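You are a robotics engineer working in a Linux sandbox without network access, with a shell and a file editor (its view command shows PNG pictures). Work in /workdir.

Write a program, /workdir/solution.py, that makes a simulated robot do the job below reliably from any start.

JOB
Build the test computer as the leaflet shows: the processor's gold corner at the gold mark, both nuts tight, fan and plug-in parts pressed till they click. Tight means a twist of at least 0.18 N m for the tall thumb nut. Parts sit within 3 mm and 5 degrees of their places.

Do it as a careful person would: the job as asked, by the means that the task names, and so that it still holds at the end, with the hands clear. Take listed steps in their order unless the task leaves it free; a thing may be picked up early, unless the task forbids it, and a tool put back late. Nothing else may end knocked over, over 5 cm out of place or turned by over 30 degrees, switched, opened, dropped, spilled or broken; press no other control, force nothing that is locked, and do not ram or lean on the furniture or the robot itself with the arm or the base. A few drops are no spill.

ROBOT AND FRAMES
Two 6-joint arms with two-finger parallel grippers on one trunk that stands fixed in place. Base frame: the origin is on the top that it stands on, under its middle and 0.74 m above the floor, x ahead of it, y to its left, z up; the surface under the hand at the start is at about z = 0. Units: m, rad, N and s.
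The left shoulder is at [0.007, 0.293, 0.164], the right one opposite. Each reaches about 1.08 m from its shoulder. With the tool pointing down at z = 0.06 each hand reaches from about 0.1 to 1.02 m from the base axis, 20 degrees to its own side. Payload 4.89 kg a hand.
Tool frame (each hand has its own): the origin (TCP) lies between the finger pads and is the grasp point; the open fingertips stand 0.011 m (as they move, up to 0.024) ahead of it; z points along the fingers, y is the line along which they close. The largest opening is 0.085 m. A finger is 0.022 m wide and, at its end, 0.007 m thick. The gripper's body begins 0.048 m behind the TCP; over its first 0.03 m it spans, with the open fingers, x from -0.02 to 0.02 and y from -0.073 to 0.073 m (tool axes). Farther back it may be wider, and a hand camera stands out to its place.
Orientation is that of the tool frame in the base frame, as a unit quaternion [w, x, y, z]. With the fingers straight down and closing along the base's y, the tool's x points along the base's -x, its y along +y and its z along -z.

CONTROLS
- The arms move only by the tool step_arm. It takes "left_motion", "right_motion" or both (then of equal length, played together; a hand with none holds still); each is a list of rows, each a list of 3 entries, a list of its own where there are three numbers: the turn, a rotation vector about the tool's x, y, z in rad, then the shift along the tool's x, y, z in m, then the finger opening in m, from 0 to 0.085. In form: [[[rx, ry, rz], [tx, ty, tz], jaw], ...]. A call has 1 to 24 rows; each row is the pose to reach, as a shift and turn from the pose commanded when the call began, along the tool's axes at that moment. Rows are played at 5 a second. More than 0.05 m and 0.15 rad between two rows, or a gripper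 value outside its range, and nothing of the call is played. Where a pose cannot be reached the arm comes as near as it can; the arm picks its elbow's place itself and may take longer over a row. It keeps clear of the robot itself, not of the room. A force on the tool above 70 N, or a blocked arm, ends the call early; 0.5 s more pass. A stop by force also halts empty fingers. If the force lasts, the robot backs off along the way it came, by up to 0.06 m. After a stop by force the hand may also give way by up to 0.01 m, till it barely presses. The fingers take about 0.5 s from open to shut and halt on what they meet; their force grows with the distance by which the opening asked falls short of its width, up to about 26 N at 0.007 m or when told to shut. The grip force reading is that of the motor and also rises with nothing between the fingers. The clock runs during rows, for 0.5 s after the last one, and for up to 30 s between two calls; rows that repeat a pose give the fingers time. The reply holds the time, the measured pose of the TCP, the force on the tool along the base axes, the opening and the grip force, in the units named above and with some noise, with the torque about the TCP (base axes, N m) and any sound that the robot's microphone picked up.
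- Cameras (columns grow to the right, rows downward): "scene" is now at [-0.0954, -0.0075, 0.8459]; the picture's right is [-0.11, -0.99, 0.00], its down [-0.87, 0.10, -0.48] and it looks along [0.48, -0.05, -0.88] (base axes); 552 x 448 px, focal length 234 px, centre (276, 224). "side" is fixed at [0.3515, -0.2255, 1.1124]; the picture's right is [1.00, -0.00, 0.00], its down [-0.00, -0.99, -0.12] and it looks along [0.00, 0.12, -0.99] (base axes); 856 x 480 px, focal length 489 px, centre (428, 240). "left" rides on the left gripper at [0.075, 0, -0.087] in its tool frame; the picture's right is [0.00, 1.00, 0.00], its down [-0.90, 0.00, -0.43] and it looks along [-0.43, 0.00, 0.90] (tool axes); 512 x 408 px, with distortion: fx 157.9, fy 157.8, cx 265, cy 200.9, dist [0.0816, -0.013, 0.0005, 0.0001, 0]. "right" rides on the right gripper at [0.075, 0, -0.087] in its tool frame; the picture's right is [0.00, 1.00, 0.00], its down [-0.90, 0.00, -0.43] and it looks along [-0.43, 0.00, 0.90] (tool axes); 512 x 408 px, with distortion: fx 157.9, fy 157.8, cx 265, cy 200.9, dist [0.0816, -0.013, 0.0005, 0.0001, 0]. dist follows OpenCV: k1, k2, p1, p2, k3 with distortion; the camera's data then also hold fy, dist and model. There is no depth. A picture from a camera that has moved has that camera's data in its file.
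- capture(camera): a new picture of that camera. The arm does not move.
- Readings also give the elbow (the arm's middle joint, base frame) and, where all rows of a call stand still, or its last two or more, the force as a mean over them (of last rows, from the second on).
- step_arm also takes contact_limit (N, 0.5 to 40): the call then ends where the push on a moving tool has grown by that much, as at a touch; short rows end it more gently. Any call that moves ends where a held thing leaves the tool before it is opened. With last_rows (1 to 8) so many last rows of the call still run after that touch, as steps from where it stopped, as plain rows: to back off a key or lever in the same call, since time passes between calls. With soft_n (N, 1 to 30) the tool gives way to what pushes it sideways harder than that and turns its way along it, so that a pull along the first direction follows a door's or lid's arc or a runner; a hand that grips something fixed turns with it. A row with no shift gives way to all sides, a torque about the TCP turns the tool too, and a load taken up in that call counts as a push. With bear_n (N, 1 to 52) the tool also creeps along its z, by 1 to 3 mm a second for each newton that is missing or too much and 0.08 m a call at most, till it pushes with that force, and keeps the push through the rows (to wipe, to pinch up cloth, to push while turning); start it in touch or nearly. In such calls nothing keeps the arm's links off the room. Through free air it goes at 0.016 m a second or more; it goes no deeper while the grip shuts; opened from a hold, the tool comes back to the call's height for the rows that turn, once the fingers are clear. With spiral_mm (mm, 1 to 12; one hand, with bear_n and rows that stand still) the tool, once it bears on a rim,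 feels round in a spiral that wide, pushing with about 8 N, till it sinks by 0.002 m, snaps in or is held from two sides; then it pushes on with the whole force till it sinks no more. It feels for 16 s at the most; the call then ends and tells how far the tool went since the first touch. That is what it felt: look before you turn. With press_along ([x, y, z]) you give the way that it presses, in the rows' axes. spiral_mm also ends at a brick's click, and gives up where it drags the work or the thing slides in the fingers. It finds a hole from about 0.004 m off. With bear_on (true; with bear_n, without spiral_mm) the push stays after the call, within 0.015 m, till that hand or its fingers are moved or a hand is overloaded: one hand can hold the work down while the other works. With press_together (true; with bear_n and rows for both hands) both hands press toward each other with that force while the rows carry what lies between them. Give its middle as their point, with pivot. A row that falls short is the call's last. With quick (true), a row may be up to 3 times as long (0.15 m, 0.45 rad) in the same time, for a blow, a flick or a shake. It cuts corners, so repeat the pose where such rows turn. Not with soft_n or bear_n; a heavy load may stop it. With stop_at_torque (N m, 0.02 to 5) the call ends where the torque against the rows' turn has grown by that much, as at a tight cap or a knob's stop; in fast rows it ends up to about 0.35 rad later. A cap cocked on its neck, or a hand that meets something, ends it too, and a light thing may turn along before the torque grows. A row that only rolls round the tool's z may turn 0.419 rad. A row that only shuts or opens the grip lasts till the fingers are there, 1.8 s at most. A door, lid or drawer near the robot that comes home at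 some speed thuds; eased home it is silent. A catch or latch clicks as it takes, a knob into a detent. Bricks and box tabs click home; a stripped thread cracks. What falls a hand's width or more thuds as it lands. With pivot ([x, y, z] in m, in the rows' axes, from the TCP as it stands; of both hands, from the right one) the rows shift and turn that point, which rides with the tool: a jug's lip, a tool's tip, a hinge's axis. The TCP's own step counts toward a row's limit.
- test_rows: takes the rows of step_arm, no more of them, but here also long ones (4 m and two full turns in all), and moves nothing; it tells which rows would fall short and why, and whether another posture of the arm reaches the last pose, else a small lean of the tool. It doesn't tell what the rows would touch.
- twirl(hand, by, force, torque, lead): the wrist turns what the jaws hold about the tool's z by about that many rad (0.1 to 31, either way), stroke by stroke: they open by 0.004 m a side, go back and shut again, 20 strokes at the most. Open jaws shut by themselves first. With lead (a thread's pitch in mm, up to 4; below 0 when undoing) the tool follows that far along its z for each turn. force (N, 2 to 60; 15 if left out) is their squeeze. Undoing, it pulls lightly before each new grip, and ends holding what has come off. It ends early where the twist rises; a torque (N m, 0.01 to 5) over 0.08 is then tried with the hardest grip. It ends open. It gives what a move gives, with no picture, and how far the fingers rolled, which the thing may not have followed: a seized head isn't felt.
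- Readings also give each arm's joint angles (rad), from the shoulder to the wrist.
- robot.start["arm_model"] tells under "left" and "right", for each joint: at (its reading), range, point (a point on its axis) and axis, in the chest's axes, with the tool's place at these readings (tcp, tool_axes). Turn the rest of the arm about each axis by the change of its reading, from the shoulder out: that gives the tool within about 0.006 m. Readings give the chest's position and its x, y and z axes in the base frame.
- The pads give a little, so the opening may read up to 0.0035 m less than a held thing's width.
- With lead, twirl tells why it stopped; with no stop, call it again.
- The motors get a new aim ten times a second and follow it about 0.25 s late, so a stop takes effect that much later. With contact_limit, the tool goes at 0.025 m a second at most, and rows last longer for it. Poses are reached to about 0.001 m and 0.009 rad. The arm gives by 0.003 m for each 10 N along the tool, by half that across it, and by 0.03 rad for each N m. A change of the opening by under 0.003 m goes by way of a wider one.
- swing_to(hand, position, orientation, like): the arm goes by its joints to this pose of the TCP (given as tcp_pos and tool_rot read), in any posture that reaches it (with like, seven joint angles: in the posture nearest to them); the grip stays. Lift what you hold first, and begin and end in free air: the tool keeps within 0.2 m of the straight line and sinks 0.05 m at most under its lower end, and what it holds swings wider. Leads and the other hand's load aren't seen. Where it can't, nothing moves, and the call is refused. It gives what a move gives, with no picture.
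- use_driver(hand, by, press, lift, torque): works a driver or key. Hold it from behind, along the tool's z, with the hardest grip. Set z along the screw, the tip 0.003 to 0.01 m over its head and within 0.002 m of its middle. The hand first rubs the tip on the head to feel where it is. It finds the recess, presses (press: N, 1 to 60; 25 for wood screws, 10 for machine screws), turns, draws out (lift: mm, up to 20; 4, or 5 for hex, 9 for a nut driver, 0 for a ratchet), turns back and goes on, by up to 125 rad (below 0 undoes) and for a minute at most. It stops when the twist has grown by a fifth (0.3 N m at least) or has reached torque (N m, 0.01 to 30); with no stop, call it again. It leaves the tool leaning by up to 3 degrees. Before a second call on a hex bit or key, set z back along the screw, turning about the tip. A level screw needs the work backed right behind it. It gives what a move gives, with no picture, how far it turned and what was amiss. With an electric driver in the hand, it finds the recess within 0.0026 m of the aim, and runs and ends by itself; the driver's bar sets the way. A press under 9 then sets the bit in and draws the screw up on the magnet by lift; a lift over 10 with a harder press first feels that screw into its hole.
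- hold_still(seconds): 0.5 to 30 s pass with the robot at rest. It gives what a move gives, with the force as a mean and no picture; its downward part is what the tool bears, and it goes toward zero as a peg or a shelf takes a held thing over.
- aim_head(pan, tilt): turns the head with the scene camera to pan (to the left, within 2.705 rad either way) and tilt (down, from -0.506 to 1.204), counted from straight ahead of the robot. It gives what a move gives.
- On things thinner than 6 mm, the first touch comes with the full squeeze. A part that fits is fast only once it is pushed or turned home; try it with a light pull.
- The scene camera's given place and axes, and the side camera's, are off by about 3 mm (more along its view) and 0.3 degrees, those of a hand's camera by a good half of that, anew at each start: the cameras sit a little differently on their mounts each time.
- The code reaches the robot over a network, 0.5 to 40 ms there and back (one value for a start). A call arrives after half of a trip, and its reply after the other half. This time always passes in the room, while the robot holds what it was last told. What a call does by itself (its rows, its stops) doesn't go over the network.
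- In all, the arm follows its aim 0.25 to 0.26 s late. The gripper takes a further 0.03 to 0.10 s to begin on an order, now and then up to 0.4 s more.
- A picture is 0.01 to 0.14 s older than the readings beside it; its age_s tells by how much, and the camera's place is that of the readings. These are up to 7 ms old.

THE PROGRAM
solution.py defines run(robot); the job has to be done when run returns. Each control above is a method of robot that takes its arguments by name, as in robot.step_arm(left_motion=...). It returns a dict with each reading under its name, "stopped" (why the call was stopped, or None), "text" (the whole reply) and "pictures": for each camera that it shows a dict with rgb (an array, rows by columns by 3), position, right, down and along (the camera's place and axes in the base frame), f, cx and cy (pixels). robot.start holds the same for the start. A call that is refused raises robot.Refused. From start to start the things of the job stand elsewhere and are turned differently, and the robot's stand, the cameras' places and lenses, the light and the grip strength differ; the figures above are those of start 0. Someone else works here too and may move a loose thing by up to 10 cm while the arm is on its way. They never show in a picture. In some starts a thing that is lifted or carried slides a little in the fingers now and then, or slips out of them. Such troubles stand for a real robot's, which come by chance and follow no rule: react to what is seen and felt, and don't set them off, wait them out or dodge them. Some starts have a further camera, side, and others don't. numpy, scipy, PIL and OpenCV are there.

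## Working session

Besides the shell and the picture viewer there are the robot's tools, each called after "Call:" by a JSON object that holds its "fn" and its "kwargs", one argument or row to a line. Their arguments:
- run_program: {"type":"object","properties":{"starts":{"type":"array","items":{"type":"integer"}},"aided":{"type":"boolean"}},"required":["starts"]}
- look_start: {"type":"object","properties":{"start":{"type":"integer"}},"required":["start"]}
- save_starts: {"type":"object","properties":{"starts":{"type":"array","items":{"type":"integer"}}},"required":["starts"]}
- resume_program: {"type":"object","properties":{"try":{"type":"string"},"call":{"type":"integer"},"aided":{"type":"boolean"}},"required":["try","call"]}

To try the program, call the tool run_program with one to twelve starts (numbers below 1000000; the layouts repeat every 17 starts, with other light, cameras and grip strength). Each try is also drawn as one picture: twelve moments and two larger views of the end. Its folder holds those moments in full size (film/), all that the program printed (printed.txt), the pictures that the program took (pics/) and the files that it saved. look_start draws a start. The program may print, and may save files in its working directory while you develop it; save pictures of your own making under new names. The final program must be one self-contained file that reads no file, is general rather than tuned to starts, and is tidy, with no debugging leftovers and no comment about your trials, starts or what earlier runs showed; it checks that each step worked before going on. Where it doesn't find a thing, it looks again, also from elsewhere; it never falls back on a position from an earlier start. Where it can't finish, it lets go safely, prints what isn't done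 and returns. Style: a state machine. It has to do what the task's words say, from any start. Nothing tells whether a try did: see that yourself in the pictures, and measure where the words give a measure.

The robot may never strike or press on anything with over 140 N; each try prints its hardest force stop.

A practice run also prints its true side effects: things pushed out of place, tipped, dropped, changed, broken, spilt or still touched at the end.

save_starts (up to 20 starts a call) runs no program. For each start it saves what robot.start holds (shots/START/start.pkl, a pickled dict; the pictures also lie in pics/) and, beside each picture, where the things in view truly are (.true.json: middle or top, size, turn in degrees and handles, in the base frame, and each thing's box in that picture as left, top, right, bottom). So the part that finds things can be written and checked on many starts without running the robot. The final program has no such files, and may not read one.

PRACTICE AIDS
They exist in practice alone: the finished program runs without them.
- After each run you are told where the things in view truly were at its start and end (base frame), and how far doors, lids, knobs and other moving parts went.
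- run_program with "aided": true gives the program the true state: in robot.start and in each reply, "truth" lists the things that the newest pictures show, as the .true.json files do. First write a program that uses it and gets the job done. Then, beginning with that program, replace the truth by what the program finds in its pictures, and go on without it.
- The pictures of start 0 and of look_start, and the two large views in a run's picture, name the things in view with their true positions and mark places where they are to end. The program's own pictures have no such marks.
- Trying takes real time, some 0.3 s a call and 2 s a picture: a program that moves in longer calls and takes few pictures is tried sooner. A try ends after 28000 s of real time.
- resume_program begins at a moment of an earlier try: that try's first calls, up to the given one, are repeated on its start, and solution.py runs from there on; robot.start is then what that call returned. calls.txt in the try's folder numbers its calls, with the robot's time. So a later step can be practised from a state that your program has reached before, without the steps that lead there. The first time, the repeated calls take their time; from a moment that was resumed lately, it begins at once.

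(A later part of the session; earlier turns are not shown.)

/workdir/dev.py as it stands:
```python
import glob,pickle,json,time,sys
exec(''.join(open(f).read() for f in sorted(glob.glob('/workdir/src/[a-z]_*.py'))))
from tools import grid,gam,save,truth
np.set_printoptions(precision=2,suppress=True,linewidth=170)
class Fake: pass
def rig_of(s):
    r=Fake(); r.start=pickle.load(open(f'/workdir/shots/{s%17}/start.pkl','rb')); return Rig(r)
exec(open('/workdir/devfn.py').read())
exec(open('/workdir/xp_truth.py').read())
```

```bash
cd /workdir; cat fake.py xp_log.py lg.sh mk.sh; head -c 3000 /tmp/fake6.txt
```

```text
"""kinematic dry run of the state machine, perception replaced by the truth"""
import os,sys
os.makedirs('/tmp/f%d'%os.getpid(),exist_ok=True)
sys.path.insert(0,'/workdir'); exec(open('/workdir/dev.py').read())
TR=pickle.load(open('/workdir/truths.pkl','rb')); CLOSE=pickle.load(open('/workdir/close.pkl','rb'))
class Robot:
    class Refused(Exception): pass
    def __init__(s,n):
        s.start=pickle.load(open(f'/workdir/shots/{n%17}/start.pkl','rb')); s.r={k:v for k,v in s.start.items() if k!='pictures'}; s.g=Rig(s); s.r['text']=''
        s.b=Bench(); from_truth(s.b,TR[n%17])
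        for p in s.b.parts:
            if (n,p.name) in CLOSE: p.pose=CLOSE[n,p.name]
    def step_arm(s,**a):
        j=JOB[0]; s.r['heard']=None; s.r['stopped']=None
        for h in s.g.hands:
            rows=a.get(h.side+'_motion'); H=getattr(j.rig,h.side)
            if not rows: continue
            assert len(rows)<=24; A=h.aim; prev=A; s.r[h.side+'_force']=[0,0,0]
            for r,t,jaw in rows:
                P=A@twist(np.r_[np.array(t)*1e3,np.degrees(r)]); d,an=apart(P,prev); assert d<=50 and (an<=8.59 or d<.01 and an<24),(d,an); prev=P
                q=h.arm.solve(P,h.joints)
                if q is None: print('IK?',TAG[0])
                else: h.joints=q
            if H.part and TAG[0].split()[0] in('insert','push_home'):
                z=(P@H.carried)[2,3]-j.seat()[2,3]
                z-=5.5*(H.part.design is NUT)
                if z<0:
                    P=raised(P,-z); s.r[h.side+'_force']=[0,0,8]; s.r['heard']='snap'; s.r['stopped']='touch' if 'contact_limit' in a else None
            if H.part and TAG[0].startswith('set_down') and 'contact_limit' in a: P=raised(P,max(0,Floor(j.bench.things()).sunk(H.part.design.shape,(P@H.carried)[None])[0])); s.r['stopped']='touch'
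            w=(H.grip if H.part else j.pick.grip if TAG[0].startswith('grasp') else Grip(0,25.4,0,0) if TAG[0].startswith('screw') else j.put.grip).width if jaw==0 and (H.part or TAG[0].startswith('screw') or TAG[0].startswith(('grasp','hand_over')) and H is (j.hand if TAG[0].startswith('grasp') else j.hand.other)) else 0
            h.aim=P; x,y,z,w_=Rotation.from_matrix(P[:3,:3]).as_quat(); s.r[h.side+'_tcp_pos']=P[:3,3]/1e3; s.r[h.side+'_tool_rot']=[w_,x,y,z]; s.r[h.side+'_opening']=jaw or w/1e3
            s.r[h.side+'_joint angles']=np.insert(h.joints,2,0); s.r['time_s']+=.5+.2*len(rows)
        return dict(s.r)
    def twirl(s,**a): return dict(s.r,stopped='the twist at the wrist rose to the torque asked for')
    def capture(s,camera):
        h=getattr(s.g,camera); P=h.aim@MOUNT; p=dict(s.start['pictures'][camera]); p['position']=P[:3,3]/1e3; p['right'],p['down'],p['along']=P[:3,:3].T
        return dict(pictures={camera:p})
JOB=[None]
os.chdir('/tmp/f%d'%os.getpid()); exec(open('/workdir/xp_log.py').read())
def legibility(*a): return 0
def goldness(*a): return 0
def likeness(shape,poses,*a,**k): return np.ones(len(poses))
def fit(shape,pose,*a,**k): return pose,.8
def climb(shape,crowds,*a,**k): return [(1,crowds[0][0])]
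def adjust(s,l,slack,*a): return np.zeros(len(slack)),.8
def search(design,*a): return [(1,p.pose) for p in R.b.parts if p.design is design]
def best_of(shape,*a): return 1,(R.b.kit if shape is MAINBOARD else R.b.leaflet@LEAN)
wrap(Job,'__init__',lambda s,*a: JOB.__setitem__(0,s))
if os.environ.get('X'): exec(open('/workdir/'+os.environ['X']).read())
for n in map(int,sys.argv[1:]):
    OUT=open(f'/tmp/fake{n}.txt','w',buffering=1); R=Robot(n); t=time.time(); LOG.clear(); run(R); print(n,'sim %.0f'%R.r['time_s'],'pics',len(LOG),'cpu %.0f'%(time.time()-t))


# ======== development logging (not part of the program) ========
import pickle,time,traceback,os
cv2.setNumThreads(1)
np.set_printoptions(precision=1,suppress=True,linewidth=200)
LOG=[]; TAG=['start']; OUT=open('detail.txt','w',buffering=1); T0=time.time()
def say(*a): print(*a,file=OUT)
STD=('time_s','_tcp_pos','_tool_rot','_force','_torque','_opening','_joint','_elbow','joints allow','chest ','head pan','mean force')
_call=Rig.call
def call(self,control,**a):
    r=_call(self,control,**a); self.last=r
    h=self.left if ('left_motion' in a or a.get('hand')=='left') else self.right
    extra=[l.replace('the force on the tool changed by as much as was asked; the commanded pose is now the measured one','TOUCH')[:260] for l in r['text'].split('\n') if l and not any(k in l.split(':')[0] for k in STD)]
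    self.n=getattr(self,'n',0)+1; j=getattr(self,'job',None); off=''
    if j and h.part and j.put and TAG[0].split()[0] in('insert','push_home','straighten','release'): off=str(difference(h.load,j.seat()))+str(near_truth(r,carry(h.load,h.part.design.middle),0))
    if extra or TAG[0].split()[0] in('insert','push_home','screw','release','thumb','hand_over','straighten') or max(abs(h.force))>4:
        say('     #%d'%self.n,h.side[0],'t%.0f'%r['time_s'],off or h.tool[:3,3],'F',h.force,{k:v for k,v in a.items() if k in('bear_n','spiral_mm','soft_n')} or '','o%.1f'%h.opening,extra or '')
    return r
Rig.call=call
_View=View.__init__
def _vinit(self,picture,hand,tool,arms):
    _View(self,picture,hand,tool,arms); rig=hand.rig; rig.n=getattr(rig,'n',0)+1
    b=rig.job.bench
    LOG.append(dict(tag=TAG[0],n=rig.n,side=hand.side,picture={k:v for k,v in picture.items() if k!='truth'},tool=tool,hands={h.side:dict(tool=h.tool,opening=h.opening,joints=h.joints,mount=h.mount,part=h.part and h.part.name,carried=h.carried) for h in rig.hands},
      truth=getattr(rig,'truth',None),bench=dict(kit=b.kit,board=b.board,leaflet=b.leaflet,poses=[p.pose for p in b.parts],fitted=[p.fitted for p in b.parts])))
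View.__init__=_vinit
class Spy:
    def __init__(self,robot): self.r=robot
    def __getattr__(self,k): return getattr(self.r,k)
    def capture(self,**a):
        r=self.r.capture(**a); self.rig.truth=r.get('truth'); return r
def near_truth(rig,middle,full=1,r=15):
    T=[t for t in (rig.get('truth') if isinstance(rig,dict) else getattr(rig,'truth',None)) or [] if norm(np.array(t['centre'])*1e3-middle)<r and 'kitting' not in t['name']]
    return ''.join(' e-t%s y%d t%d'%(middle-np.array(t['centre'])*1e3,t['yaw'],t['tilt']) for t in sorted(T,key=lambda t:norm(np.array(t['centre'])*1e3-middle))[:1])
def wrap(cls,name,after=None,before=None):
    f=getattr(cls,name)
    def g(self,*a,**k):
        s=before and before(self,*a,**k); r=f(self,*a,**k)
        if after: after(self,r,s,*a,**k)
        return r
    g.__name__=name; setattr(cls,name,g)
def desc(w):
    if w is None: return '-'
    g=w.grip; return '%s w%.0f o%.0f c%.1f+%.1f tip%s z%s y%s'%(w.hand.side[0],g.width,w.opening,g.cost,w.cost,carry(g.pose,[0,0,tip_depth(g.width)]).round(0),g.pose[:3,2].round(1),g.pose[:3,1].round(1))
def enter(name):
    def before(self):
        TAG[0]=name+' '+(self.part.name if self.part else ''); say(TAG[0],'#%d t%.0f real%.0f'%(getattr(self.rig,'n',0),getattr(self.rig,'last',{'time_s':0})['time_s'],time.time()-T0))
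    return before
for n_,f_ in list(vars(Job).items()):
    if callable(f_) and n_ not in('__init__','run','begin_afresh','check_hold','press','seat','height','look_with_both','ease') and f_.__code__.co_argcount==1: wrap(Job,n_,before=enter(n_))
wrap(Job,'judge',lambda s,r,_: s.bench.astray(s.part)[0]<15 and say('    astray %.1f %.1f'%s.bench.astray(s.part)))
wrap(Job,'plan',lambda s,r,_: say('   ',desc(s.pick),'->',desc(s.put),'' if s.meeting is None else 'PASS'))
wrap(Cell,'calibrate',lambda s,r,_,*a: say('    cal %.2f'%r,untwist(s.bench.board).round(2).tolist(),[untwist(inverse(MOUNT)@h.mount).round(2).tolist() for h in s.hands]))
wrap(Cell,'take_stock',lambda s,r,_,*a,**k: [say('    stock',p.name,None if p.pose is None else p.middle) for p in s.bench.parts if not p.fitted and (p.holder is None or k['thorough'])])
wrap(Cell,'measure',lambda s,r,_,p,T,V: say('    measure',p.name,'%.2f'%r[0],difference(r[1],T),['%.2f'%likeness(p.design.shape,r[1][None],[v])[0] for v in V],'tilt %.0f'%np.degrees(np.arccos(np.clip(r[1][2,2],-1,1))),near_truth(s.rig,carry(r[1],p.design.middle))))
def _load(s,r,old,h,V):
    say('    load',r,difference(h.carried,old),['%.2f'%likeness(h.part.design.shape,(V[0].tool@h.carried)[None],[v])[0] for v in V],near_truth(s.rig,carry(V[0].tool@h.carried,h.part.design.middle)))
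wrap(Cell,'measure_load',_load,lambda s,h,V:h.carried)
wrap(Cell,'measure_board',lambda s,r,old,V: say('    board',difference(s.bench.board,old).round(2)[[0,1,5]].tolist(),difference(s.bench.board,s.bench.kit).round(2)[[0,1,5]].tolist()),lambda s,V:s.bench.board)
_print=print
def print(*a,**k):
    if 'file' not in k: _print('!!',*a,file=OUT)
    _print(*a,**k)
def run(robot):
    spy=Spy(robot); job=Job(spy); spy.rig=job.rig; job.rig.job=job
    try: job.run()
    finally:
        pickle.dump(dict(log=LOG,start={k:v for k,v in robot.start.items() if k!='pictures'},mounts={h.side:h.mount for h in job.cell.hands},board=job.bench.board),open('log.pkl','wb'))
# lg.sh run from to
python3 - "$@" <<'P'
import sys,re,os
run,a,b=(sys.argv[1:]+[''])[:3]; W=int(os.environ.get('W',200)); on=False; out=[]; st=''
for l in open(f'/workdir/runs/{run}/detail.txt'):
    l=l.rstrip()
    if re.search(a,l): on=True
    if on and b and re.search(b,l): break
    if not on: continue
    if not l.startswith((' ','!')): st=l.split()[0]
    if l.startswith('    settled'):
        n=int(l.split()[-1]); 
        if st in('insert','hand_over'):
            del out[len(out)-n:len(out)-1]
        continue
    if re.match('    stock|next_part|plan |approach|grasp|carry_over|release|aim|    board|push_home',l): continue
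    if st=='screw' and l.startswith('     #') and '[' not in l.split(' o')[-1]: continue
    if st=='release' and l.startswith('     #') and 'heard' not in l: continue
    if l.startswith('    measure') and not os.environ.get('M') and st!='check': continue
    l=re.sub(r'stopped in row \d+ \(\w+ hand\): the force on the tool changed by as much as was asked.*','TOUCH',l)
    l=re.sub(r'stopped in row \d+ \(\w+ hand\):','S:',l); l=re.sub(r"the \w+ tool went since the first touch: \[.*?\]',",'',l); l=re.sub(r' real\d+','',l)
    l=re.sub(r' +',' ',l).replace('[ ','[').replace(' ]',']').replace("'",'').replace('-0. ','0 ').replace('. ',' ').replace('.]',']').replace('bear_n: ','b').replace(', spiral_mm: ',' sp')
    l=re.sub(r' t\d{2,} ',' ',l).replace('it sank and bears again, or is held from both sides','SANK')
    out.append(l[:W])
print('\n'.join(out))
P
cd /workdir; cat src/[a-z]_*.py xp_log.py "$@" > solution.py; python3 -c "compile(open('/workdir/solution.py').read(),'s','exec')"
survey  #0 t0 real0
    cal 0.80 [330.0, -85.0, 0.0, 0.0, 0.0, 0.0] [[0.0, 0.0, 0.0, 0.0, 0.0, 0.0], [0.0, 0.0, 0.0, 0.0, 0.0, 0.0]]
    stock cooler [210.9 265.9  27.8]
    stock nut 1 [451.5  35.5  26.4]
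    stock nut 2 [401.  182.   27.3]
    stock fan [338.4 285.9  18.8]
    stock network card [495.2 -82.6  13.2]
    stock buzzer [545.  328.5  10.4]
    stock battery [ 191.  -292.2    9.2]
next_part  #38 t37 real2
inspect processor #38 t37 real2
    measure processor 1.00 [0. 0. 0. 0. 0. 0.] ['1.00', '1.00'] tilt 0 
    measure processor 1.00 [0. 0. 0. 0. 0. 0.] ['1.00', '1.00'] tilt 0 
judge processor #43 t44 real2
plan processor #43 t44 real2
    l w38 o54 c1.0+4.3 tip[-8.  0.  6.] z[-0.7  0.  -0.7] y[0. 1. 0.] -> l w38 o54 c1.0+7.3 tip[-8.  0.  6.] z[-0.7  0.  -0.7] y[0. 1. 0.] 
approach processor #43 t44 real3
    measure processor 1.00 [0. 0. 0. 0. 0. 0.] ['1.00', '1.00', '1.00'] tilt 0 
grasp processor #45 t47 real3
carry_over processor #49 t52 real3
aim processor #52 t60 real4
    load True [-0.  0. -0.  0. -0. -0.] ['1.00', '1.00'] 
    board [0.0, 0.0, 0.0] [0.0, 0.0, 0.0]
insert processor #54 t60 real4
     #55 l t61 [ 0. -0. 11.  0.  0.  0.] F [0 0 0]  o37.8 
     #56 l t63 [ 0. -0.  0.  0.  0.  0.] F [0 0 8]  o37.8 
     #57 l t64 [ 0. -0.  0.  0.  0.  0.] F [0 0 0] {'bear_n': 5} o37.8 
release processor #57 t64 real4
     #58 l t65 [ 0. -0.  0.  0.  0.  0.] F [0 0 0]  o53.8 
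     #59 l t66 [405.2 -57.   79.8] F [0 0 0]  o53.8 
check processor #59 t66 real4
    board [0.0, 0.0, 0.0] [0.0, 0.0, 0.0]
    measure processor 1.00 [0. 0. 0. 0. 0. 0.] ['1.00', '1.00'] tilt 0 
    measure processor 1.00 [0. 0. 0. 0. 0. 0.] ['1.00', '1.00'] tilt 0 
next_part processor #61 t66 real4
inspect copper block #61 t66 real4
    measure copper block 1.00 [0. 0. 0. 0. 0. 0.] ['1.00', '1.00'] tilt 0 
    measure copper block 1.00 [0. 0. 0. 0. 0. 0.] ['1.00', '1.00'] tilt 0 
    measure cooler 1.00 [-6.4  2.2 -0.6  3.4 10.   0. ] ['1.00', '1.00'] tilt 0 
judge copper block #66 t77 real4
plan copper block #66 t77 real4
    l w37 o53 c6.5+1.8 tip[0. 0. 2.] z[ 0.  0. -1.] y[0. 1. 0.] -> l w37 o53 c6.5+4.8 tip[0. 0. 2.] z[ 0.  0. -1.] y[0. 1. 0.] 
approach copper block #66 t77 real7
    measure copper block 1.00 [0. 0. 0. 0. 0. 0.] ['1.00', '1.00', '1.00'] tilt 0 
grasp copper block #68 t79 real7
carry_over copper block #72 t83 real7
aim copper block #74 t89 real8
    load True [ 0.  0. -0.  0. -0. -0.] ['1.00', '1.00'] 
    board [0.0, 0.0, 0.0] [0.0, 0.0, 0.0]
insert copper block #76 t89 real8
     #77 l t90 [-0.  0.  6. -0. -0.  0.] F [0 0 0]  o37.4 
     #78 l t92 [-0.  0.  0. -0. -0.  0.] F [0 0 8]  o37.4 
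     #79 l t93 [-0.  0.  0. -0. -0.  0.] F [0 0 0] {'bear_n': 5} o37.4 
release copper block #79 t93 real8
     #80 l t94 [-0.  0.  0. -0. -0.  0.] F [0 0 0]  o53.4 
     #81 l t95 [365.  -57.  100.8] F [0 0 0]  o53.4 
check copper block #81 t95 real8
    board [0.0, 0.0, 0.0] [0.0, 0.0, 0.0]
    measure copper block 1.00 [0. 0. 0. 0. 0. 0.] ['1.00
```

```bash
cd /workdir; cat src/a_geometry.py src/b_shape.py src/c_view.py
```

```text
import functools
import itertools

import cv2
import numpy as np
from scipy import ndimage
from scipy.spatial.transform import Rotation

# ----------------------------------------------------------------------------
# Poses and solids
# ----------------------------------------------------------------------------

X, Y, Z = np.eye(3)
SAME = np.eye(4)


def frame(rot=None, at=(0, 0, 0)):
    pose = np.eye(4)
    if rot is not None:
        pose[:3, :3] = rot
    pose[:3, 3] = at
    return pose


def shift(x, y, z):
    return frame(None, (x, y, z))


def turn(axis, degrees):
    return frame(cv2.Rodrigues(np.radians(degrees) * np.asarray(axis, float))[0])


def twist(six):
    """The pose for a shift (mm) and a rotation vector (degrees)."""
    return frame(cv2.Rodrigues(np.radians(six[3:6]))[0], six[:3])


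def untwist(pose):
    return np.r_[pose[:3, 3], Rotation.from_matrix(pose[:3, :3]).as_rotvec(degrees=True)]


def inverse(pose):
    return frame(pose[:3, :3].T, -pose[:3, :3].T @ pose[:3, 3])


def carry(pose, points):
    return np.asarray(points, float) @ pose[:3, :3].T + pose[:3, 3]


def raised(pose, height):
    return shift(0, 0, height) @ pose


def nudged(pose, six):
    """The pose shifted, and turned about its own origin, along the base axes."""
    step = twist(np.asarray(six, float))
    return frame(step[:3, :3] @ pose[:3, :3], pose[:3, 3] + step[:3, 3])


def difference(pose, other):
    """The six numbers by which other must be nudged to become pose."""
    return untwist(frame(pose[:3, :3] @ other[:3, :3].T, pose[:3, 3] - other[:3, 3]))


def apart(pose, other):
    """Distance (mm) and angle (degrees) between two poses."""
    six = difference(pose, other)
    return norm(six[:3]), norm(six[3:])


def norm(vectors):
    return np.linalg.norm(vectors, axis=-1)


def unit(vectors):
    vectors = np.asarray(vectors, float)
    return vectors / np.maximum(norm(vectors), 1e-9)[..., None]


def axes_from(z_axis, y_hint):
    x_axis = unit(np.cross(y_hint, z_axis))
    return np.column_stack([x_axis, np.cross(unit(z_axis), x_axis), unit(z_axis)])


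def spread(low, high, step):
    """Evenly spaced cell middles from low to high."""
    count = max(1, int(round((high - low) / step)))
    return low + (np.arange(count) + 0.5) * (high - low) / count


class Boxes:
    """Oriented boxes, for clearance and line-of-sight tests."""

    def __init__(self, poses=(), halves=()):
        self.poses = np.asarray(poses, float).reshape(-1, 4, 4)
        self.halves = np.asarray(halves, float).reshape(-1, 3)

    def __add__(self, other):
        return Boxes(np.concatenate([self.poses, other.poses]), np.concatenate([self.halves, other.halves]))

    def __len__(self):
        return len(self.halves)

    def __getitem__(self, which):
        return Boxes(self.poses[which], self.halves[which])

    def at(self, pose):
        return Boxes(pose @ self.poses, self.halves)

    def grown(self, margin):
        return Boxes(self.poses, self.halves + margin)

    def bounds(self):
        reach = np.einsum("nij,nj->ni", abs(self.poses[:, :3, :3]), self.halves)
        return self.poses[:, :3, 3] - reach, self.poses[:, :3, 3] + reach

    def near(self, point, radius):
        return self[self.distances(np.array([point], float))[0] < radius]

    def local(self, points):
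        return np.einsum("pni,nij->pnj", points[:, None] - self.poses[:, :3, 3], self.poses[:, :3, :3], optimize=True)

    def distances(self, points):
        """Signed distance of each point to each box."""
        outside = abs(self.local(points)) - self.halves
        return norm(np.maximum(outside, 0)) + np.minimum(outside.max(-1), 0)

    def crossed(self, points, eye):
        """For each point and box: does the box cut the line from the point to the eye?"""
        start = self.local(points)
        way = self.local(np.array([eye], float)) - start
        way[abs(way) < 1e-9] = 1e-9
        first, second = (-self.halves - start) / way, (self.halves - start) / way
        enter, leave = np.minimum(first, second).max(-1), np.maximum(first, second).min(-1)
        return (enter < leave) & (leave > 0) & (enter < 1)

    def corners(self):
        signs = np.array(list(itertools.product((-1, 1), repeat=3)))
        return (signs * self.halves[:, None]) @ self.poses[:, :3, :3].transpose(0, 2, 1) + self.poses[:, None, :3, 3]

    def gap(self, other, far=30.0):
        """A lower bound of the clearance between two sets of boxes; negative where they overlap."""
        (low, high), (other_low, other_high) = self.bounds(), other.bounds()
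        rough = np.maximum(low[:, None] - other_high, other_low - high[:, None]).max(-1, initial=-1e9)
        mine, theirs = np.nonzero(rough < far)
        if not len(mine):
            return far
        one, two = self.poses[mine, :3, :3].transpose(0, 2, 1), other.poses[theirs, :3, :3].transpose(0, 2, 1)
        skew = np.cross(one[:, :, None], two[:, None]).reshape(-1, 9, 3)
        axes = np.concatenate([one, two, np.where(norm(skew)[..., None] > 1e-3, unit(skew), Z)], 1)
        between = self.poses[mine, :3, 3] - other.poses[theirs, :3, 3]
        gaps = (abs(axes @ between[..., None]) - abs(axes @ one.transpose(0, 2, 1)) @ self.halves[mine, :, None]
                - abs(axes @ two.transpose(0, 2, 1)) @ other.halves[theirs, :, None])
        return min(far, np.maximum(gaps.max((1, 2)), rough[mine, theirs]).min())


def block(xs, ys, zs):
    """One box between the given limits."""
    limits = np.array([xs, ys, zs], float)
    return Boxes(frame(None, limits.mean(1)), abs(limits[:, 1] - limits[:, 0]) / 2)


def beam(start, end, half_x, half_y, extra=0.0, y_hint=None):
    """One box from start to end, longer by extra at both ends."""
    start, end = np.asarray(start, float), np.asarray(end, float)
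    if y_hint is None:
        y_hint = np.eye(3)[np.argmin(abs(end - start))]
    return Boxes(frame(axes_from(end - start, y_hint), (start + end) / 2), (half_x, half_y, norm(end - start) / 2 + extra))


def rod(start, end, radius):
    """Boxes that fill a cylinder."""
    one = beam(start, end, radius * 0.97, radius * 0.42)
    return Boxes([one.poses[0] @ turn(Z, angle) for angle in (0, 45, 90, 135)], [one.halves[0]] * 4)


def total(many):
    return sum(many, Boxes())


# Colours as the logarithms of red and blue over green, with the grey of the kitting board as neutral.
HUES = [(-0.5, -0.32), (0.62, -0.02), (-0.27, 0.44), (-0.56, 0.33), (0.47, -0.45), (0.13, -0.5), (0.33, 0.08), (-0.28, 0.22), (0, 0)]
GREEN, RED, BLUE, CYAN, COPPER, GOLD, PINK, TABLE, GREY, DARK, METAL = range(11)
DIRECTIONS = np.array([(np.sqrt(1 - z * z) * np.cos(2.4 * k), np.sqrt(1 - z * z) * np.sin(2.4 * k), z)
                       for k, z in enumerate(spread(-1, 1, 0.0125))], np.float32)


class Shape:
    """The model of a thing: solids, with points along their edges and on their coloured faces."""

    def __init__(self, step=2.0, face_step=2.5):
        self.step, self.face_step = step, face_step
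        self.boxes = Boxes()
        self.edges = np.zeros((0, 16))  # point, tangent, two face normals, round side?, solid, weight, exact?
        self.faces = np.zeros((0, 9))   # point, normal, area, colour, solid
        self.prints = []                # grids of points, with their normals

    def _edge(self, start, end, one, two, weight, rounded=False, exact=True):
        start, end = np.asarray(start, float), np.asarray(end, float)
        if weight:
            length = norm(end - start)
            points = start + spread(0, 1, self.step / length)[:, None] * (end - start)
            rest = np.r_[unit(end - start), one, two, rounded, len(self.boxes) - 1, weight * length / len(points), exact]
            self.edges = np.vstack([self.edges, np.c_[points, np.tile(rest, (len(points), 1))]])

    def _face(self, points, normals, area, colour):
        if colour is not None:
            rest = np.tile([area / len(points), colour, len(self.boxes) - 1], (len(points), 1))
            self.faces = np.vstack([self.faces, np.c_[points, np.broadcast_to(normals, points.shape), rest]])

    def box(self, xs, ys, zs, colour=None, weight=1.0):
        self.boxes += block(xs, ys, zs)
        middle, half = self.boxes.poses[-1, :3, 3], self.boxes.halves[-1]
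        for k in range(3):
            along, one, two = np.eye(3)[[k, k - 1, k - 2]]
            for a, b in itertools.product((-1, 1), repeat=2):
                base = middle + half * (a * one + b * two)
                self._edge(base - half * along, base + half * along, a * one, b * two, weight)
            grid = np.array([a * one + b * two for a in spread(-half[k - 1], half[k - 1], self.face_step)
                             for b in spread(-half[k - 2], half[k - 2], self.face_step)])
            for side in (-1, 1):
                self._face(middle + side * half * along + grid, side * along, 4 * half[k - 1] * half[k - 2], colour)
        return self

    def cylinder(self, x, y, radius, zs, colour=None, weight=1.0):
        self.boxes += block((x - 0.9 * radius, x + 0.9 * radius), (y - 0.9 * radius, y + 0.9 * radius), zs)
        angles = spread(0, 2 * np.pi, 2 * np.pi / (32 if radius > 4 else 16))
        outward = np.c_[np.cos(angles), np.sin(angles), 0 * angles]
        for one, two in zip(outward, np.roll(outward, 1, 0)):
            foot = (x, y, 0) + radius * unit(one + two)
            self._edge(foot + zs[0] * Z, foot + zs[1] * Z, one, two, weight, rounded=True)
        angles = spread(0, 2 * np.pi, min(self.face_step / radius, 1.0))
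        outward = np.c_[np.cos(angles), np.sin(angles), 0 * angles]
        heights = spread(*zs, self.face_step)
        self._face(np.vstack([(x, y, z) + radius * outward for z in heights]), np.tile(outward, (len(heights), 1)),
                   2 * np.pi * radius * (zs[1] - zs[0]), colour)
        count = max(1, int(np.pi * (radius / self.face_step) ** 2))
        angles, radii = 2.4 * np.arange(count), radius * np.sqrt((np.arange(count) + 0.3) / (count + 0.5))
        for z, side in zip(zs, (-1, 1)):
            self.ring(x, y, z, radius, side, weight, rim=True)
            self._face(np.c_[x + radii * np.cos(angles), y + radii * np.sin(angles), np.full(count, z)],
                       side * Z, np.pi * radius ** 2, colour)
        return self

    def ring(self, x, y, z, radius, side=1, weight=1.0, rim=False):
        """A circle on a face that looks along side * z."""
        for angle in spread(0, 2 * np.pi, min(self.step / radius, 0.6)):
            outward = np.array([np.cos(angle), np.sin(angle), 0])
            point, half = (x, y, z) + radius * outward, np.cross(Z, outward) * min(self.step, 0.6 * radius) / 2
            self._edge(point - half, point + half, side * Z, outward if rim else side * Z, weight)
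        return self

    def paint(self, xs, ys, zs, colour, weight=1.0):
        """Give the faces within these limits another colour."""
        inside = block(xs, ys, zs).distances(self.faces[:, :3])[:, 0] <= 0
        self.faces[inside, 6] *= weight
        self.faces[inside, 7] = colour
        return self

    def hatch(self, xs, ys, z):
        """Close lines along y on a face that looks up: they tell what the thing is, but not exactly where."""
        for k, x in enumerate(spread(*xs, 0.4)):
            y = np.interp(0.618 * k % 1, (0, 1), ys)
            self._edge((x, y - 1, z), (x, y + 1, z), Z, Z, 1.2, exact=False)
        return self

    def outline(self, xs, ys, zs, normal=Z):
        """A rectangle drawn on a face."""
        corners = np.unique(list(itertools.product(xs, ys, zs)), axis=0)[[0, 1, 3, 2]]
        for start, end in zip(corners, np.roll(corners, 1, 0)):
            self._edge(start, end, normal, normal, 1.0)
        return self

    def lettering(self, xs, ys, zs, normal):
        """Print on a face, by which the thing's sides can be told apart."""
        lines = [np.arange(limits[0], limits[-1] + 0.1, 1.5) for limits in (xs, ys, zs)]
        self.prints.append((np.stack(np.meshgrid(*lines, indexing="ij"), -1).squeeze(), normal))
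        return self

    def _unhidden(self, points, solids, eye):
        crossed = self.boxes.crossed(points + 0.05 * unit(eye - points), eye)
        return ~(crossed & (np.arange(len(self.boxes)) != solids[:, None])).any(1)

    def edges_from(self, eye):
        """The edge points that can be seen from eye (in the shape's frame)."""
        sight = unit(eye - self.edges[:, :3])
        one, two = (sight * self.edges[:, 6:9]).sum(1), (sight * self.edges[:, 9:12]).sum(1)
        edges = self.edges[np.where(self.edges[:, 12] > 0, one * two < 0, np.maximum(one, two) > 0.03)]
        return edges[self._unhidden(edges[:, :3], edges[:, 13], eye)]

    def faces_from(self, eye):
        """The face points that can be seen from eye, with the area that they show."""
        facing = (unit(eye - self.faces[:, :3]) * self.faces[:, 3:6]).sum(1)
        faces = self.faces[facing > 0.05]
        faces[:, 6] *= facing[facing > 0.05]
        return faces[self._unhidden(faces[:, :3], faces[:, 8], eye)]

    def size(self):
        low, high = self.boxes.bounds()
        return high.max(0) - low.min(0)

    def middle(self):
        return self.boxes.bounds()[0].min(0) + self.size / 2

    def colour(self):
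        return np.bincount(self.faces[:, 7].astype(int), self.faces[:, 6]).argmax()

    @functools.lru_cache(maxsize=None)
    def sketch(self, direction, count):
        """As seen from one of the directions: so many points on edges, beside those along the edges, on faces and
        round the outline; the colours of the face points; the length of the edges and the area of the faces."""
        sight = DIRECTIONS[direction]
        eye = self.middle + sight * (170 + max(self.size) / 2)
        edges, faces = self.edges_from(eye), self.faces_from(eye)
        outside = np.concatenate([edges[:, :3] + side * unit(np.cross(edges[:, 3:6], sight)) for side in (-5, 5)])
        outside = outside[~self.boxes.grown(2.5).crossed(2 * outside - eye, eye).any(1)]
        sums = [np.cumsum(edges[:, 14] * norm(np.cross(edges[:, 3:6], sight))), np.cumsum(faces[:, 6]), np.arange(len(outside))]
        edges, faces, outside = (points[np.searchsorted(upto, spread(0, 1, 1 / count) * upto[-1])]
                                 for points, upto in zip((edges, faces, outside), sums))
        points = np.r_[edges[:, :3], edges[:, :3] + edges[:, 3:6], faces[:, :3], outside[::2]].T.astype(np.float32)
        return points, faces[:, 7].astype(np.int32), sums[0][-1], sums[1][-1]


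# ----------------------------------------------------------------------------
# The hand
# ----------------------------------------------------------------------------

WIDE = 85.0
DOWN = turn(Y, 180)
MOUNT = shift(75, 0, -87) @ turn(Y, -25.52) @ turn(Z, 90)
PALM = (block((-12, 12), (-22, 22), (-70, -48)) + block((-19, 19), (-40, 40), (-100, -66))
        + rod((0, 0, -150), (0, 0, -97), 39) + block((-59, -33), (-18, 18), (-119, -83)))
CAMERA_BODY = (block((-21, 21), (-16, 16), (-26, 3)).at(MOUNT) + beam((30, 0, -135), (80, 0, -105), 7, 8, y_hint=Y))


def tip_depth(opening):
    """How far the fingertips stand ahead of the TCP."""
    return np.sqrt(57.5 ** 2 - (37 - (WIDE - opening) / 2) ** 2) - 33


def fingers(opening):
    """The pads and their backs."""
    tip, half = tip_depth(opening), opening / 2
    one = (block((-11, 11), (half, half + 7.2), (tip - 38, tip)) + block((-8, 8), (half + 7, half + 11.6), (tip - 9, tip - 3.3))
           + block((-8, 8), (half + 7, half + 13.1), (tip - 40, tip - 7.3)))
    return one + one.at(turn(Z, 180))


def fingertips(opening):
    return np.array([(11 * i, opening / 2 * j, tip_depth(opening)) for i in (-1, 1) for j in (-1, 1)])


def knuckles(opening):
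    tip, half = tip_depth(opening), opening / 2
    swing = np.arcsin(37 / 57.5) - np.arcsin((37 - (WIDE - opening) / 2) / 57.5)
    elbow = np.array([0, 30.6 + 31.8 * np.cos(swing - 0.13), -83.5 + 31.8 * np.sin(swing - 0.13)])
    inner, outer = np.array([0, half + 7.7, tip - 44.5]), np.array([0, half + 25.7, tip - 51])
    one = (beam((0, 13.2, -77.5), inner, 6, 17.5, -3, X) + beam(elbow, outer, 6, 13.5, 5, X)
           + beam(inner, outer, 7.5, 10, 6, X) + beam((0, 30.6, -83.5), elbow, 7, 13.5, 6, X))
    return one + one.at(turn(Z, 180))


@functools.lru_cache(maxsize=200)
def hand_boxes(opening):
    return fingers(opening) + knuckles(opening) + PALM + CAMERA_BODY


# ----------------------------------------------------------------------------
# Pictures
# ----------------------------------------------------------------------------

CHANCE = np.random.default_rng(0)


class View:
    """A picture together with the place it was taken from."""

    def __init__(self, picture, hand, tool, arms):
        self.rgb = picture["rgb"].astype(np.float32)
        self.focal = np.array([picture["f"], picture["fy"]])
        self.centre = np.array([picture["cx"], picture["cy"]])
        self.dist = np.asarray(picture["dist"], float)
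        self.hand, self.tool = hand, tool
        # The fingers may stand behind a thing as well as before it; the rest of the robot just hides what it covers.
        self.fingers = fingers(hand.opening).grown(1.0).at(tool) + hand_boxes(round(hand.other.opening)).at(hand.other.tool)
        inner = np.pad(np.ones(np.subtract(self.rgb.shape[:2], 6), np.uint8), 3)
        self.free = self.masked(inner, (knuckles(hand.opening) + PALM[:6]).grown(1.0).at(tool) + arms)

    @property
    def pose(self):
        return self.tool @ self.hand.mount

    def masked(self, image, boxes):
        image = image.copy()
        cube = np.array([p for p in itertools.product(np.linspace(-1, 1, 7), repeat=3) if max(map(abs, p)) == 1])
        for pose, half in zip(boxes.poses, boxes.halves):
            local = carry(inverse(self.pose) @ pose, cube * half)
            local = local[norm(local[:, :2]) < 2.3 * local[:, 2]]
            if len(local) > 2:
                cv2.fillConvexPoly(image, cv2.convexHull(self.pixels(local).round().astype(np.int32)), 0)
        return image

    @property
    def eye(self):
        return self.pose[:3, 3]

    def pixels(self, local):
        """Pixels of points given in the camera's frame."""
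        flat = local[..., :2] / np.maximum(local[..., 2:], 1e-3)
        x, y = flat[..., 0], flat[..., 1]
        k1, k2, p1, p2, _ = self.dist
        square = np.minimum(x * x + y * y, 4.5)
        scale = 1 + square * (k1 + k2 * square)
        bent = np.stack([x * scale + p2 * square, y * scale + p1 * square], -1)
        bent += 2 * flat * np.clip(p2 * x + p1 * y, -0.01, 0.01)[..., None]
        return np.clip(bent * self.focal + self.centre, -5000, 5000)

    def cells(self, local):
        """Like pixels, but quick and rough: whole columns and rows, for coordinates that run along the second axis."""
        scale = 1 / np.maximum(local[:, 2], 1)
        x, y = local[:, 0] * scale, local[:, 1] * scale
        square = np.minimum(x * x + y * y, 4.5)
        scale = (1 + square * (float(self.dist[0]) + float(self.dist[1]) * square)) * float(self.focal.mean())
        x, y = x * scale + float(self.centre[0] + 0.5), y * scale + float(self.centre[1] + 0.5)
        height, width = self.free.shape
        return x + 1j * y, np.clip(y, 0, height - 1).astype(np.int32) * width + np.clip(x, 0, width - 1).astype(np.int32)

    def project(self, points):
        return self.pixels(carry(inverse(self.pose), points))

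    def rays(self, pixels):
        matrix = np.array([[self.focal[0], 0, self.centre[0]], [0, self.focal[1], self.centre[1]], [0, 0, 1]])
        flat = cv2.undistortPointsIter(np.asarray(pixels, float).reshape(-1, 1, 2), matrix, self.dist, None, None,
                                       (cv2.TERM_CRITERIA_COUNT, 25, 0)).reshape(-1, 2)
        return np.c_[flat, np.ones(len(flat))] @ self.pose[:3, :3].T

    def sample(self, image, pixels, how=cv2.INTER_LINEAR):
        flat = pixels.reshape(-1, 2).astype(np.float32)
        padded = np.vstack([flat, np.zeros((1024 - len(flat) % 1024, 2), np.float32)]).reshape(-1, 1024, 2)
        values = cv2.remap(image, padded, None, how)
        return values.reshape((-1,) + image.shape[2:])[:len(flat)].reshape(pixels.shape[:-1] + image.shape[2:])

    def sees(self, points, screens=None):
        """Which points lie in the picture with nothing known in front of them."""
        seen = self.sample(self.free, self.project(points), cv2.INTER_NEAREST) > 0
        screens = self.fingers if screens is None else self.fingers + screens
        if len(screens) and seen.any():
            front = points[seen] + 0.5 * unit(self.eye - points[seen])
            seen[seen] = ~screens.crossed(front, self.eye).any(1)
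        return seen

    def sees_well(self, point):
        return norm(point - self.eye) < 200 and unit(self.eye - point)[2] > 0.7 and self.sees(point[None])[0]

    def grey(self):
        """The colour of the pale things in a wide view."""
        pixels = self.rgb[self.free > 0]
        return np.median(pixels[pixels.min(1) > np.percentile(pixels.min(1), 75)], 0)

    def colours(self):
        """For each pixel, how well it has each of the colours."""
        rgb = cv2.GaussianBlur(self.rgb, (0, 0), 0.7) / self.hand.white.astype(np.float32) + 0.05
        red, blue = np.log(rgb[..., 0] / rgb[..., 1]), np.log(rgb[..., 2] / rgb[..., 1])
        squares = np.dstack([(red - one) ** 2 + (blue - two) ** 2 for one, two in HUES])
        shares = np.exp((squares.min(-1, keepdims=True) - squares) / 0.02)
        shares /= shares.sum(-1, keepdims=True)
        dark = np.clip((0.6 - rgb.max(-1)) / 0.2, 0, 1) * np.clip(1.6 - np.hypot(red, blue) / 0.22, 0, 1)
        shares *= 1 - dark[..., None]
        return (np.dstack([shares, dark, shares[..., GREY] + dark]) * self.clear[..., None]).astype(np.float16)

    def clear(self):
        """Where no part of the robot is in the picture."""
        return self.masked(self.free, self.fingers)

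    @functools.lru_cache(maxsize=64)
    def grain(self, blur):
        """The way that edges run near each pixel, as a complex number with the doubled angle."""
        across, down = (cv2.Sobel(self.rgb, cv2.CV_32F, *order) / 8 for order in ((1, 0), (0, 1)))
        field = ((down - 1j * across) ** 2).sum(-1)
        strength = np.sqrt(abs(field)) / (cv2.blur(self.rgb.mean(-1), (3, 3)) + 40)
        ridge = np.maximum(strength - 0.8 * cv2.GaussianBlur(strength, (0, 0), 2.0), 0)
        field *= self.clear * ridge / np.hypot(cv2.dilate(ridge, np.ones((5, 5))), 0.03) / (abs(field) + 1e-6)
        field = np.hypot(1, blur / 0.7) * ndimage.gaussian_filter(field, blur)
        return (field / np.maximum(abs(field), 1)).astype(np.complex64)

    def edges_across(self, pixels, normals, reach):
        """At half-pixel steps along each normal: how clear an edge lies there (0 to 1), and where exactly."""
        steps = np.arange(-np.ceil(reach) - 2, np.ceil(reach) + 2.1, 0.5)
        line = pixels[:, None] + steps[:, None] * normals[:, None]
        sideways = normals[:, None, ::-1] * (0.8, -0.8)
        profile = sum(self.sample(self.rgb, line + k * sideways, cv2.INTER_CUBIC) for k in (-1, 0, 1)) / 3
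        slope = norm(profile[:, 2:] - profile[:, :-2])
        before, middle, after = slope[:, :-2], slope[:, 1:-1], slope[:, 2:]
        contrast = middle / (profile[:, 2:-2].mean(-1) + 40)
        peaks = (middle >= before) & (middle > after)
        places = steps[2:-2] + peaks * 0.25 * (after - before) / np.maximum(2 * middle - before - after, 1e-6)
        return peaks * contrast ** 2 / (contrast ** 2 + 0.1 ** 2), places


def trace(view, shape, pose, reach, screens=None):
    """The visible edge points of a shape, their pixels, normals and lengths, and the picture's edges near them."""
    edges = shape.edges_from(carry(inverse(pose), view.eye))
    edges = edges[view.sees(carry(pose, edges[:, :3]), screens) & (edges[:, 15] > 0)]
    pixels = view.project(carry(pose, edges[:, :3]))
    along = view.project(carry(pose, edges[:, :3] + edges[:, 3:6])) - pixels
    normals = unit(along)[:, ::-1] * (1, -1)
    return edges[:, :3], pixels, normals, edges[:, 14] * norm(along), *view.edges_across(pixels, normals, reach)


def consensus(clarity, slopes, lengths, numbers, slack, reach):
    """The change of the numbers for which most points land on an edge, lest each settle on a neighbouring one."""
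    some = np.searchsorted(np.cumsum(lengths), spread(0, 1, 1 / min(len(lengths), 80 * len(numbers))) * lengths.sum())
    clarity, slopes = np.pad(clarity[some], ((0, 0), (2, 2))), slopes[some]
    scatter = np.linalg.cholesky(np.linalg.inv(slopes.T @ slopes / len(some) / reach ** 2 + np.diag(1 / slack ** 2)))
    width, crowd = clarity.shape[1], np.zeros((1, len(numbers)))
    for scale, blur in zip(np.geomspace(1.2, 0.25, 4 + len(numbers)), np.geomspace(1.8, 1.2, 4 + len(numbers))):
        steps = CHANCE.normal(size=(400, len(numbers))) * (CHANCE.random((400, len(numbers))) < 4 / len(numbers))
        crowd = np.r_[crowd, np.resize(crowd, steps.shape) + scale * CHANCE.uniform(0.2, 1, (400, 1)) * steps @ scatter.T]
        cells = np.clip(2 * crowd @ slopes.T + width / 2, 0, width - 1).astype(int) + width * np.arange(len(some))
        votes = 2.5 * blur * ndimage.gaussian_filter1d(clarity, blur, axis=1).take(cells).mean(1)
        crowd = crowd[np.argsort(0.008 * norm((numbers + crowd) / slack) ** 2 - votes)[:20]]
    return crowd[0]


def adjust(sightings, local_pose, slack, reaches, screens=None):
    """Find the numbers for which the shapes' edges lie on the pictures' edges.

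    sightings: pairs of a view and a shape; local_pose(numbers, view, shape): the shape in the camera's frame;
    slack: how far each number is expected to lie from zero; reaches: how many pixels to search in each round.
    Returns the numbers and the share of the edges that agree.
    """
    numbers, slack, agreement = np.zeros(len(slack)), np.asarray(slack, float), 0.0
    for reach in reaches:
        traces = [trace(view, shape, view.pose @ local_pose(numbers, view, shape), reach, screens) for view, shape in sightings]
        lengths, clarity, places = (np.concatenate([one[k] for one in traces]) for k in (3, 4, 5))
        if len(lengths) < 5:
            return numbers, 0.0
        slopes = np.array([np.concatenate([((view.pixels(carry(local_pose(step, view, shape), points)) - pixels) * normals).sum(1)
                                           for (view, shape), (points, pixels, normals, *_) in zip(sightings, traces)])
                           for step in numbers + 0.02 * np.eye(len(numbers))]).T / 0.02
        change = consensus(clarity, slopes, lengths, numbers, slack, reach) if reach > 2 else np.zeros(len(numbers))
        for width in (1.2, 0.8, 0.55, 0.45):
            errors = places - (slopes @ change)[:, None]
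            nearest = np.arange(len(places)), np.argmax(clarity * np.exp(-0.5 * (errors / 1.2) ** 2), 1)
            weights = lengths * clarity[nearest] / (1 + (errors[nearest] / width) ** 2) ** 2
            normal = slopes.T @ (slopes * weights[:, None]) + np.diag(1 / slack ** 2)
            change = np.linalg.solve(normal, slopes.T @ (places[nearest] * weights) - numbers / slack ** 2)
        numbers += change
        agreement = np.average(clarity[nearest] * np.exp(-0.5 * (errors[nearest] / 0.7) ** 2), weights=lengths)
    return numbers, agreement


def fit(shape, pose, views, slack, reaches, screens=None, pivot=None):
    """The pose near the given one at which a shape's edges match the views, and how well they agree.

    The slack is along the axes of the pivot; by default those are the base's axes at the shape's middle.
    """
    pivot = frame(None, carry(pose, shape.edges[:, :3].mean(0))) if pivot is None else pivot
    rest = inverse(pivot) @ pose
    seen_from = {view: inverse(view.pose) @ pivot for view in views}
    numbers, agreement = adjust([(view, shape) for view in views], lambda six, view, _: seen_from[view] @ twist(six) @ rest,
                                slack, reaches, screens)
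    return pivot @ twist(numbers) @ rest, agreement
```

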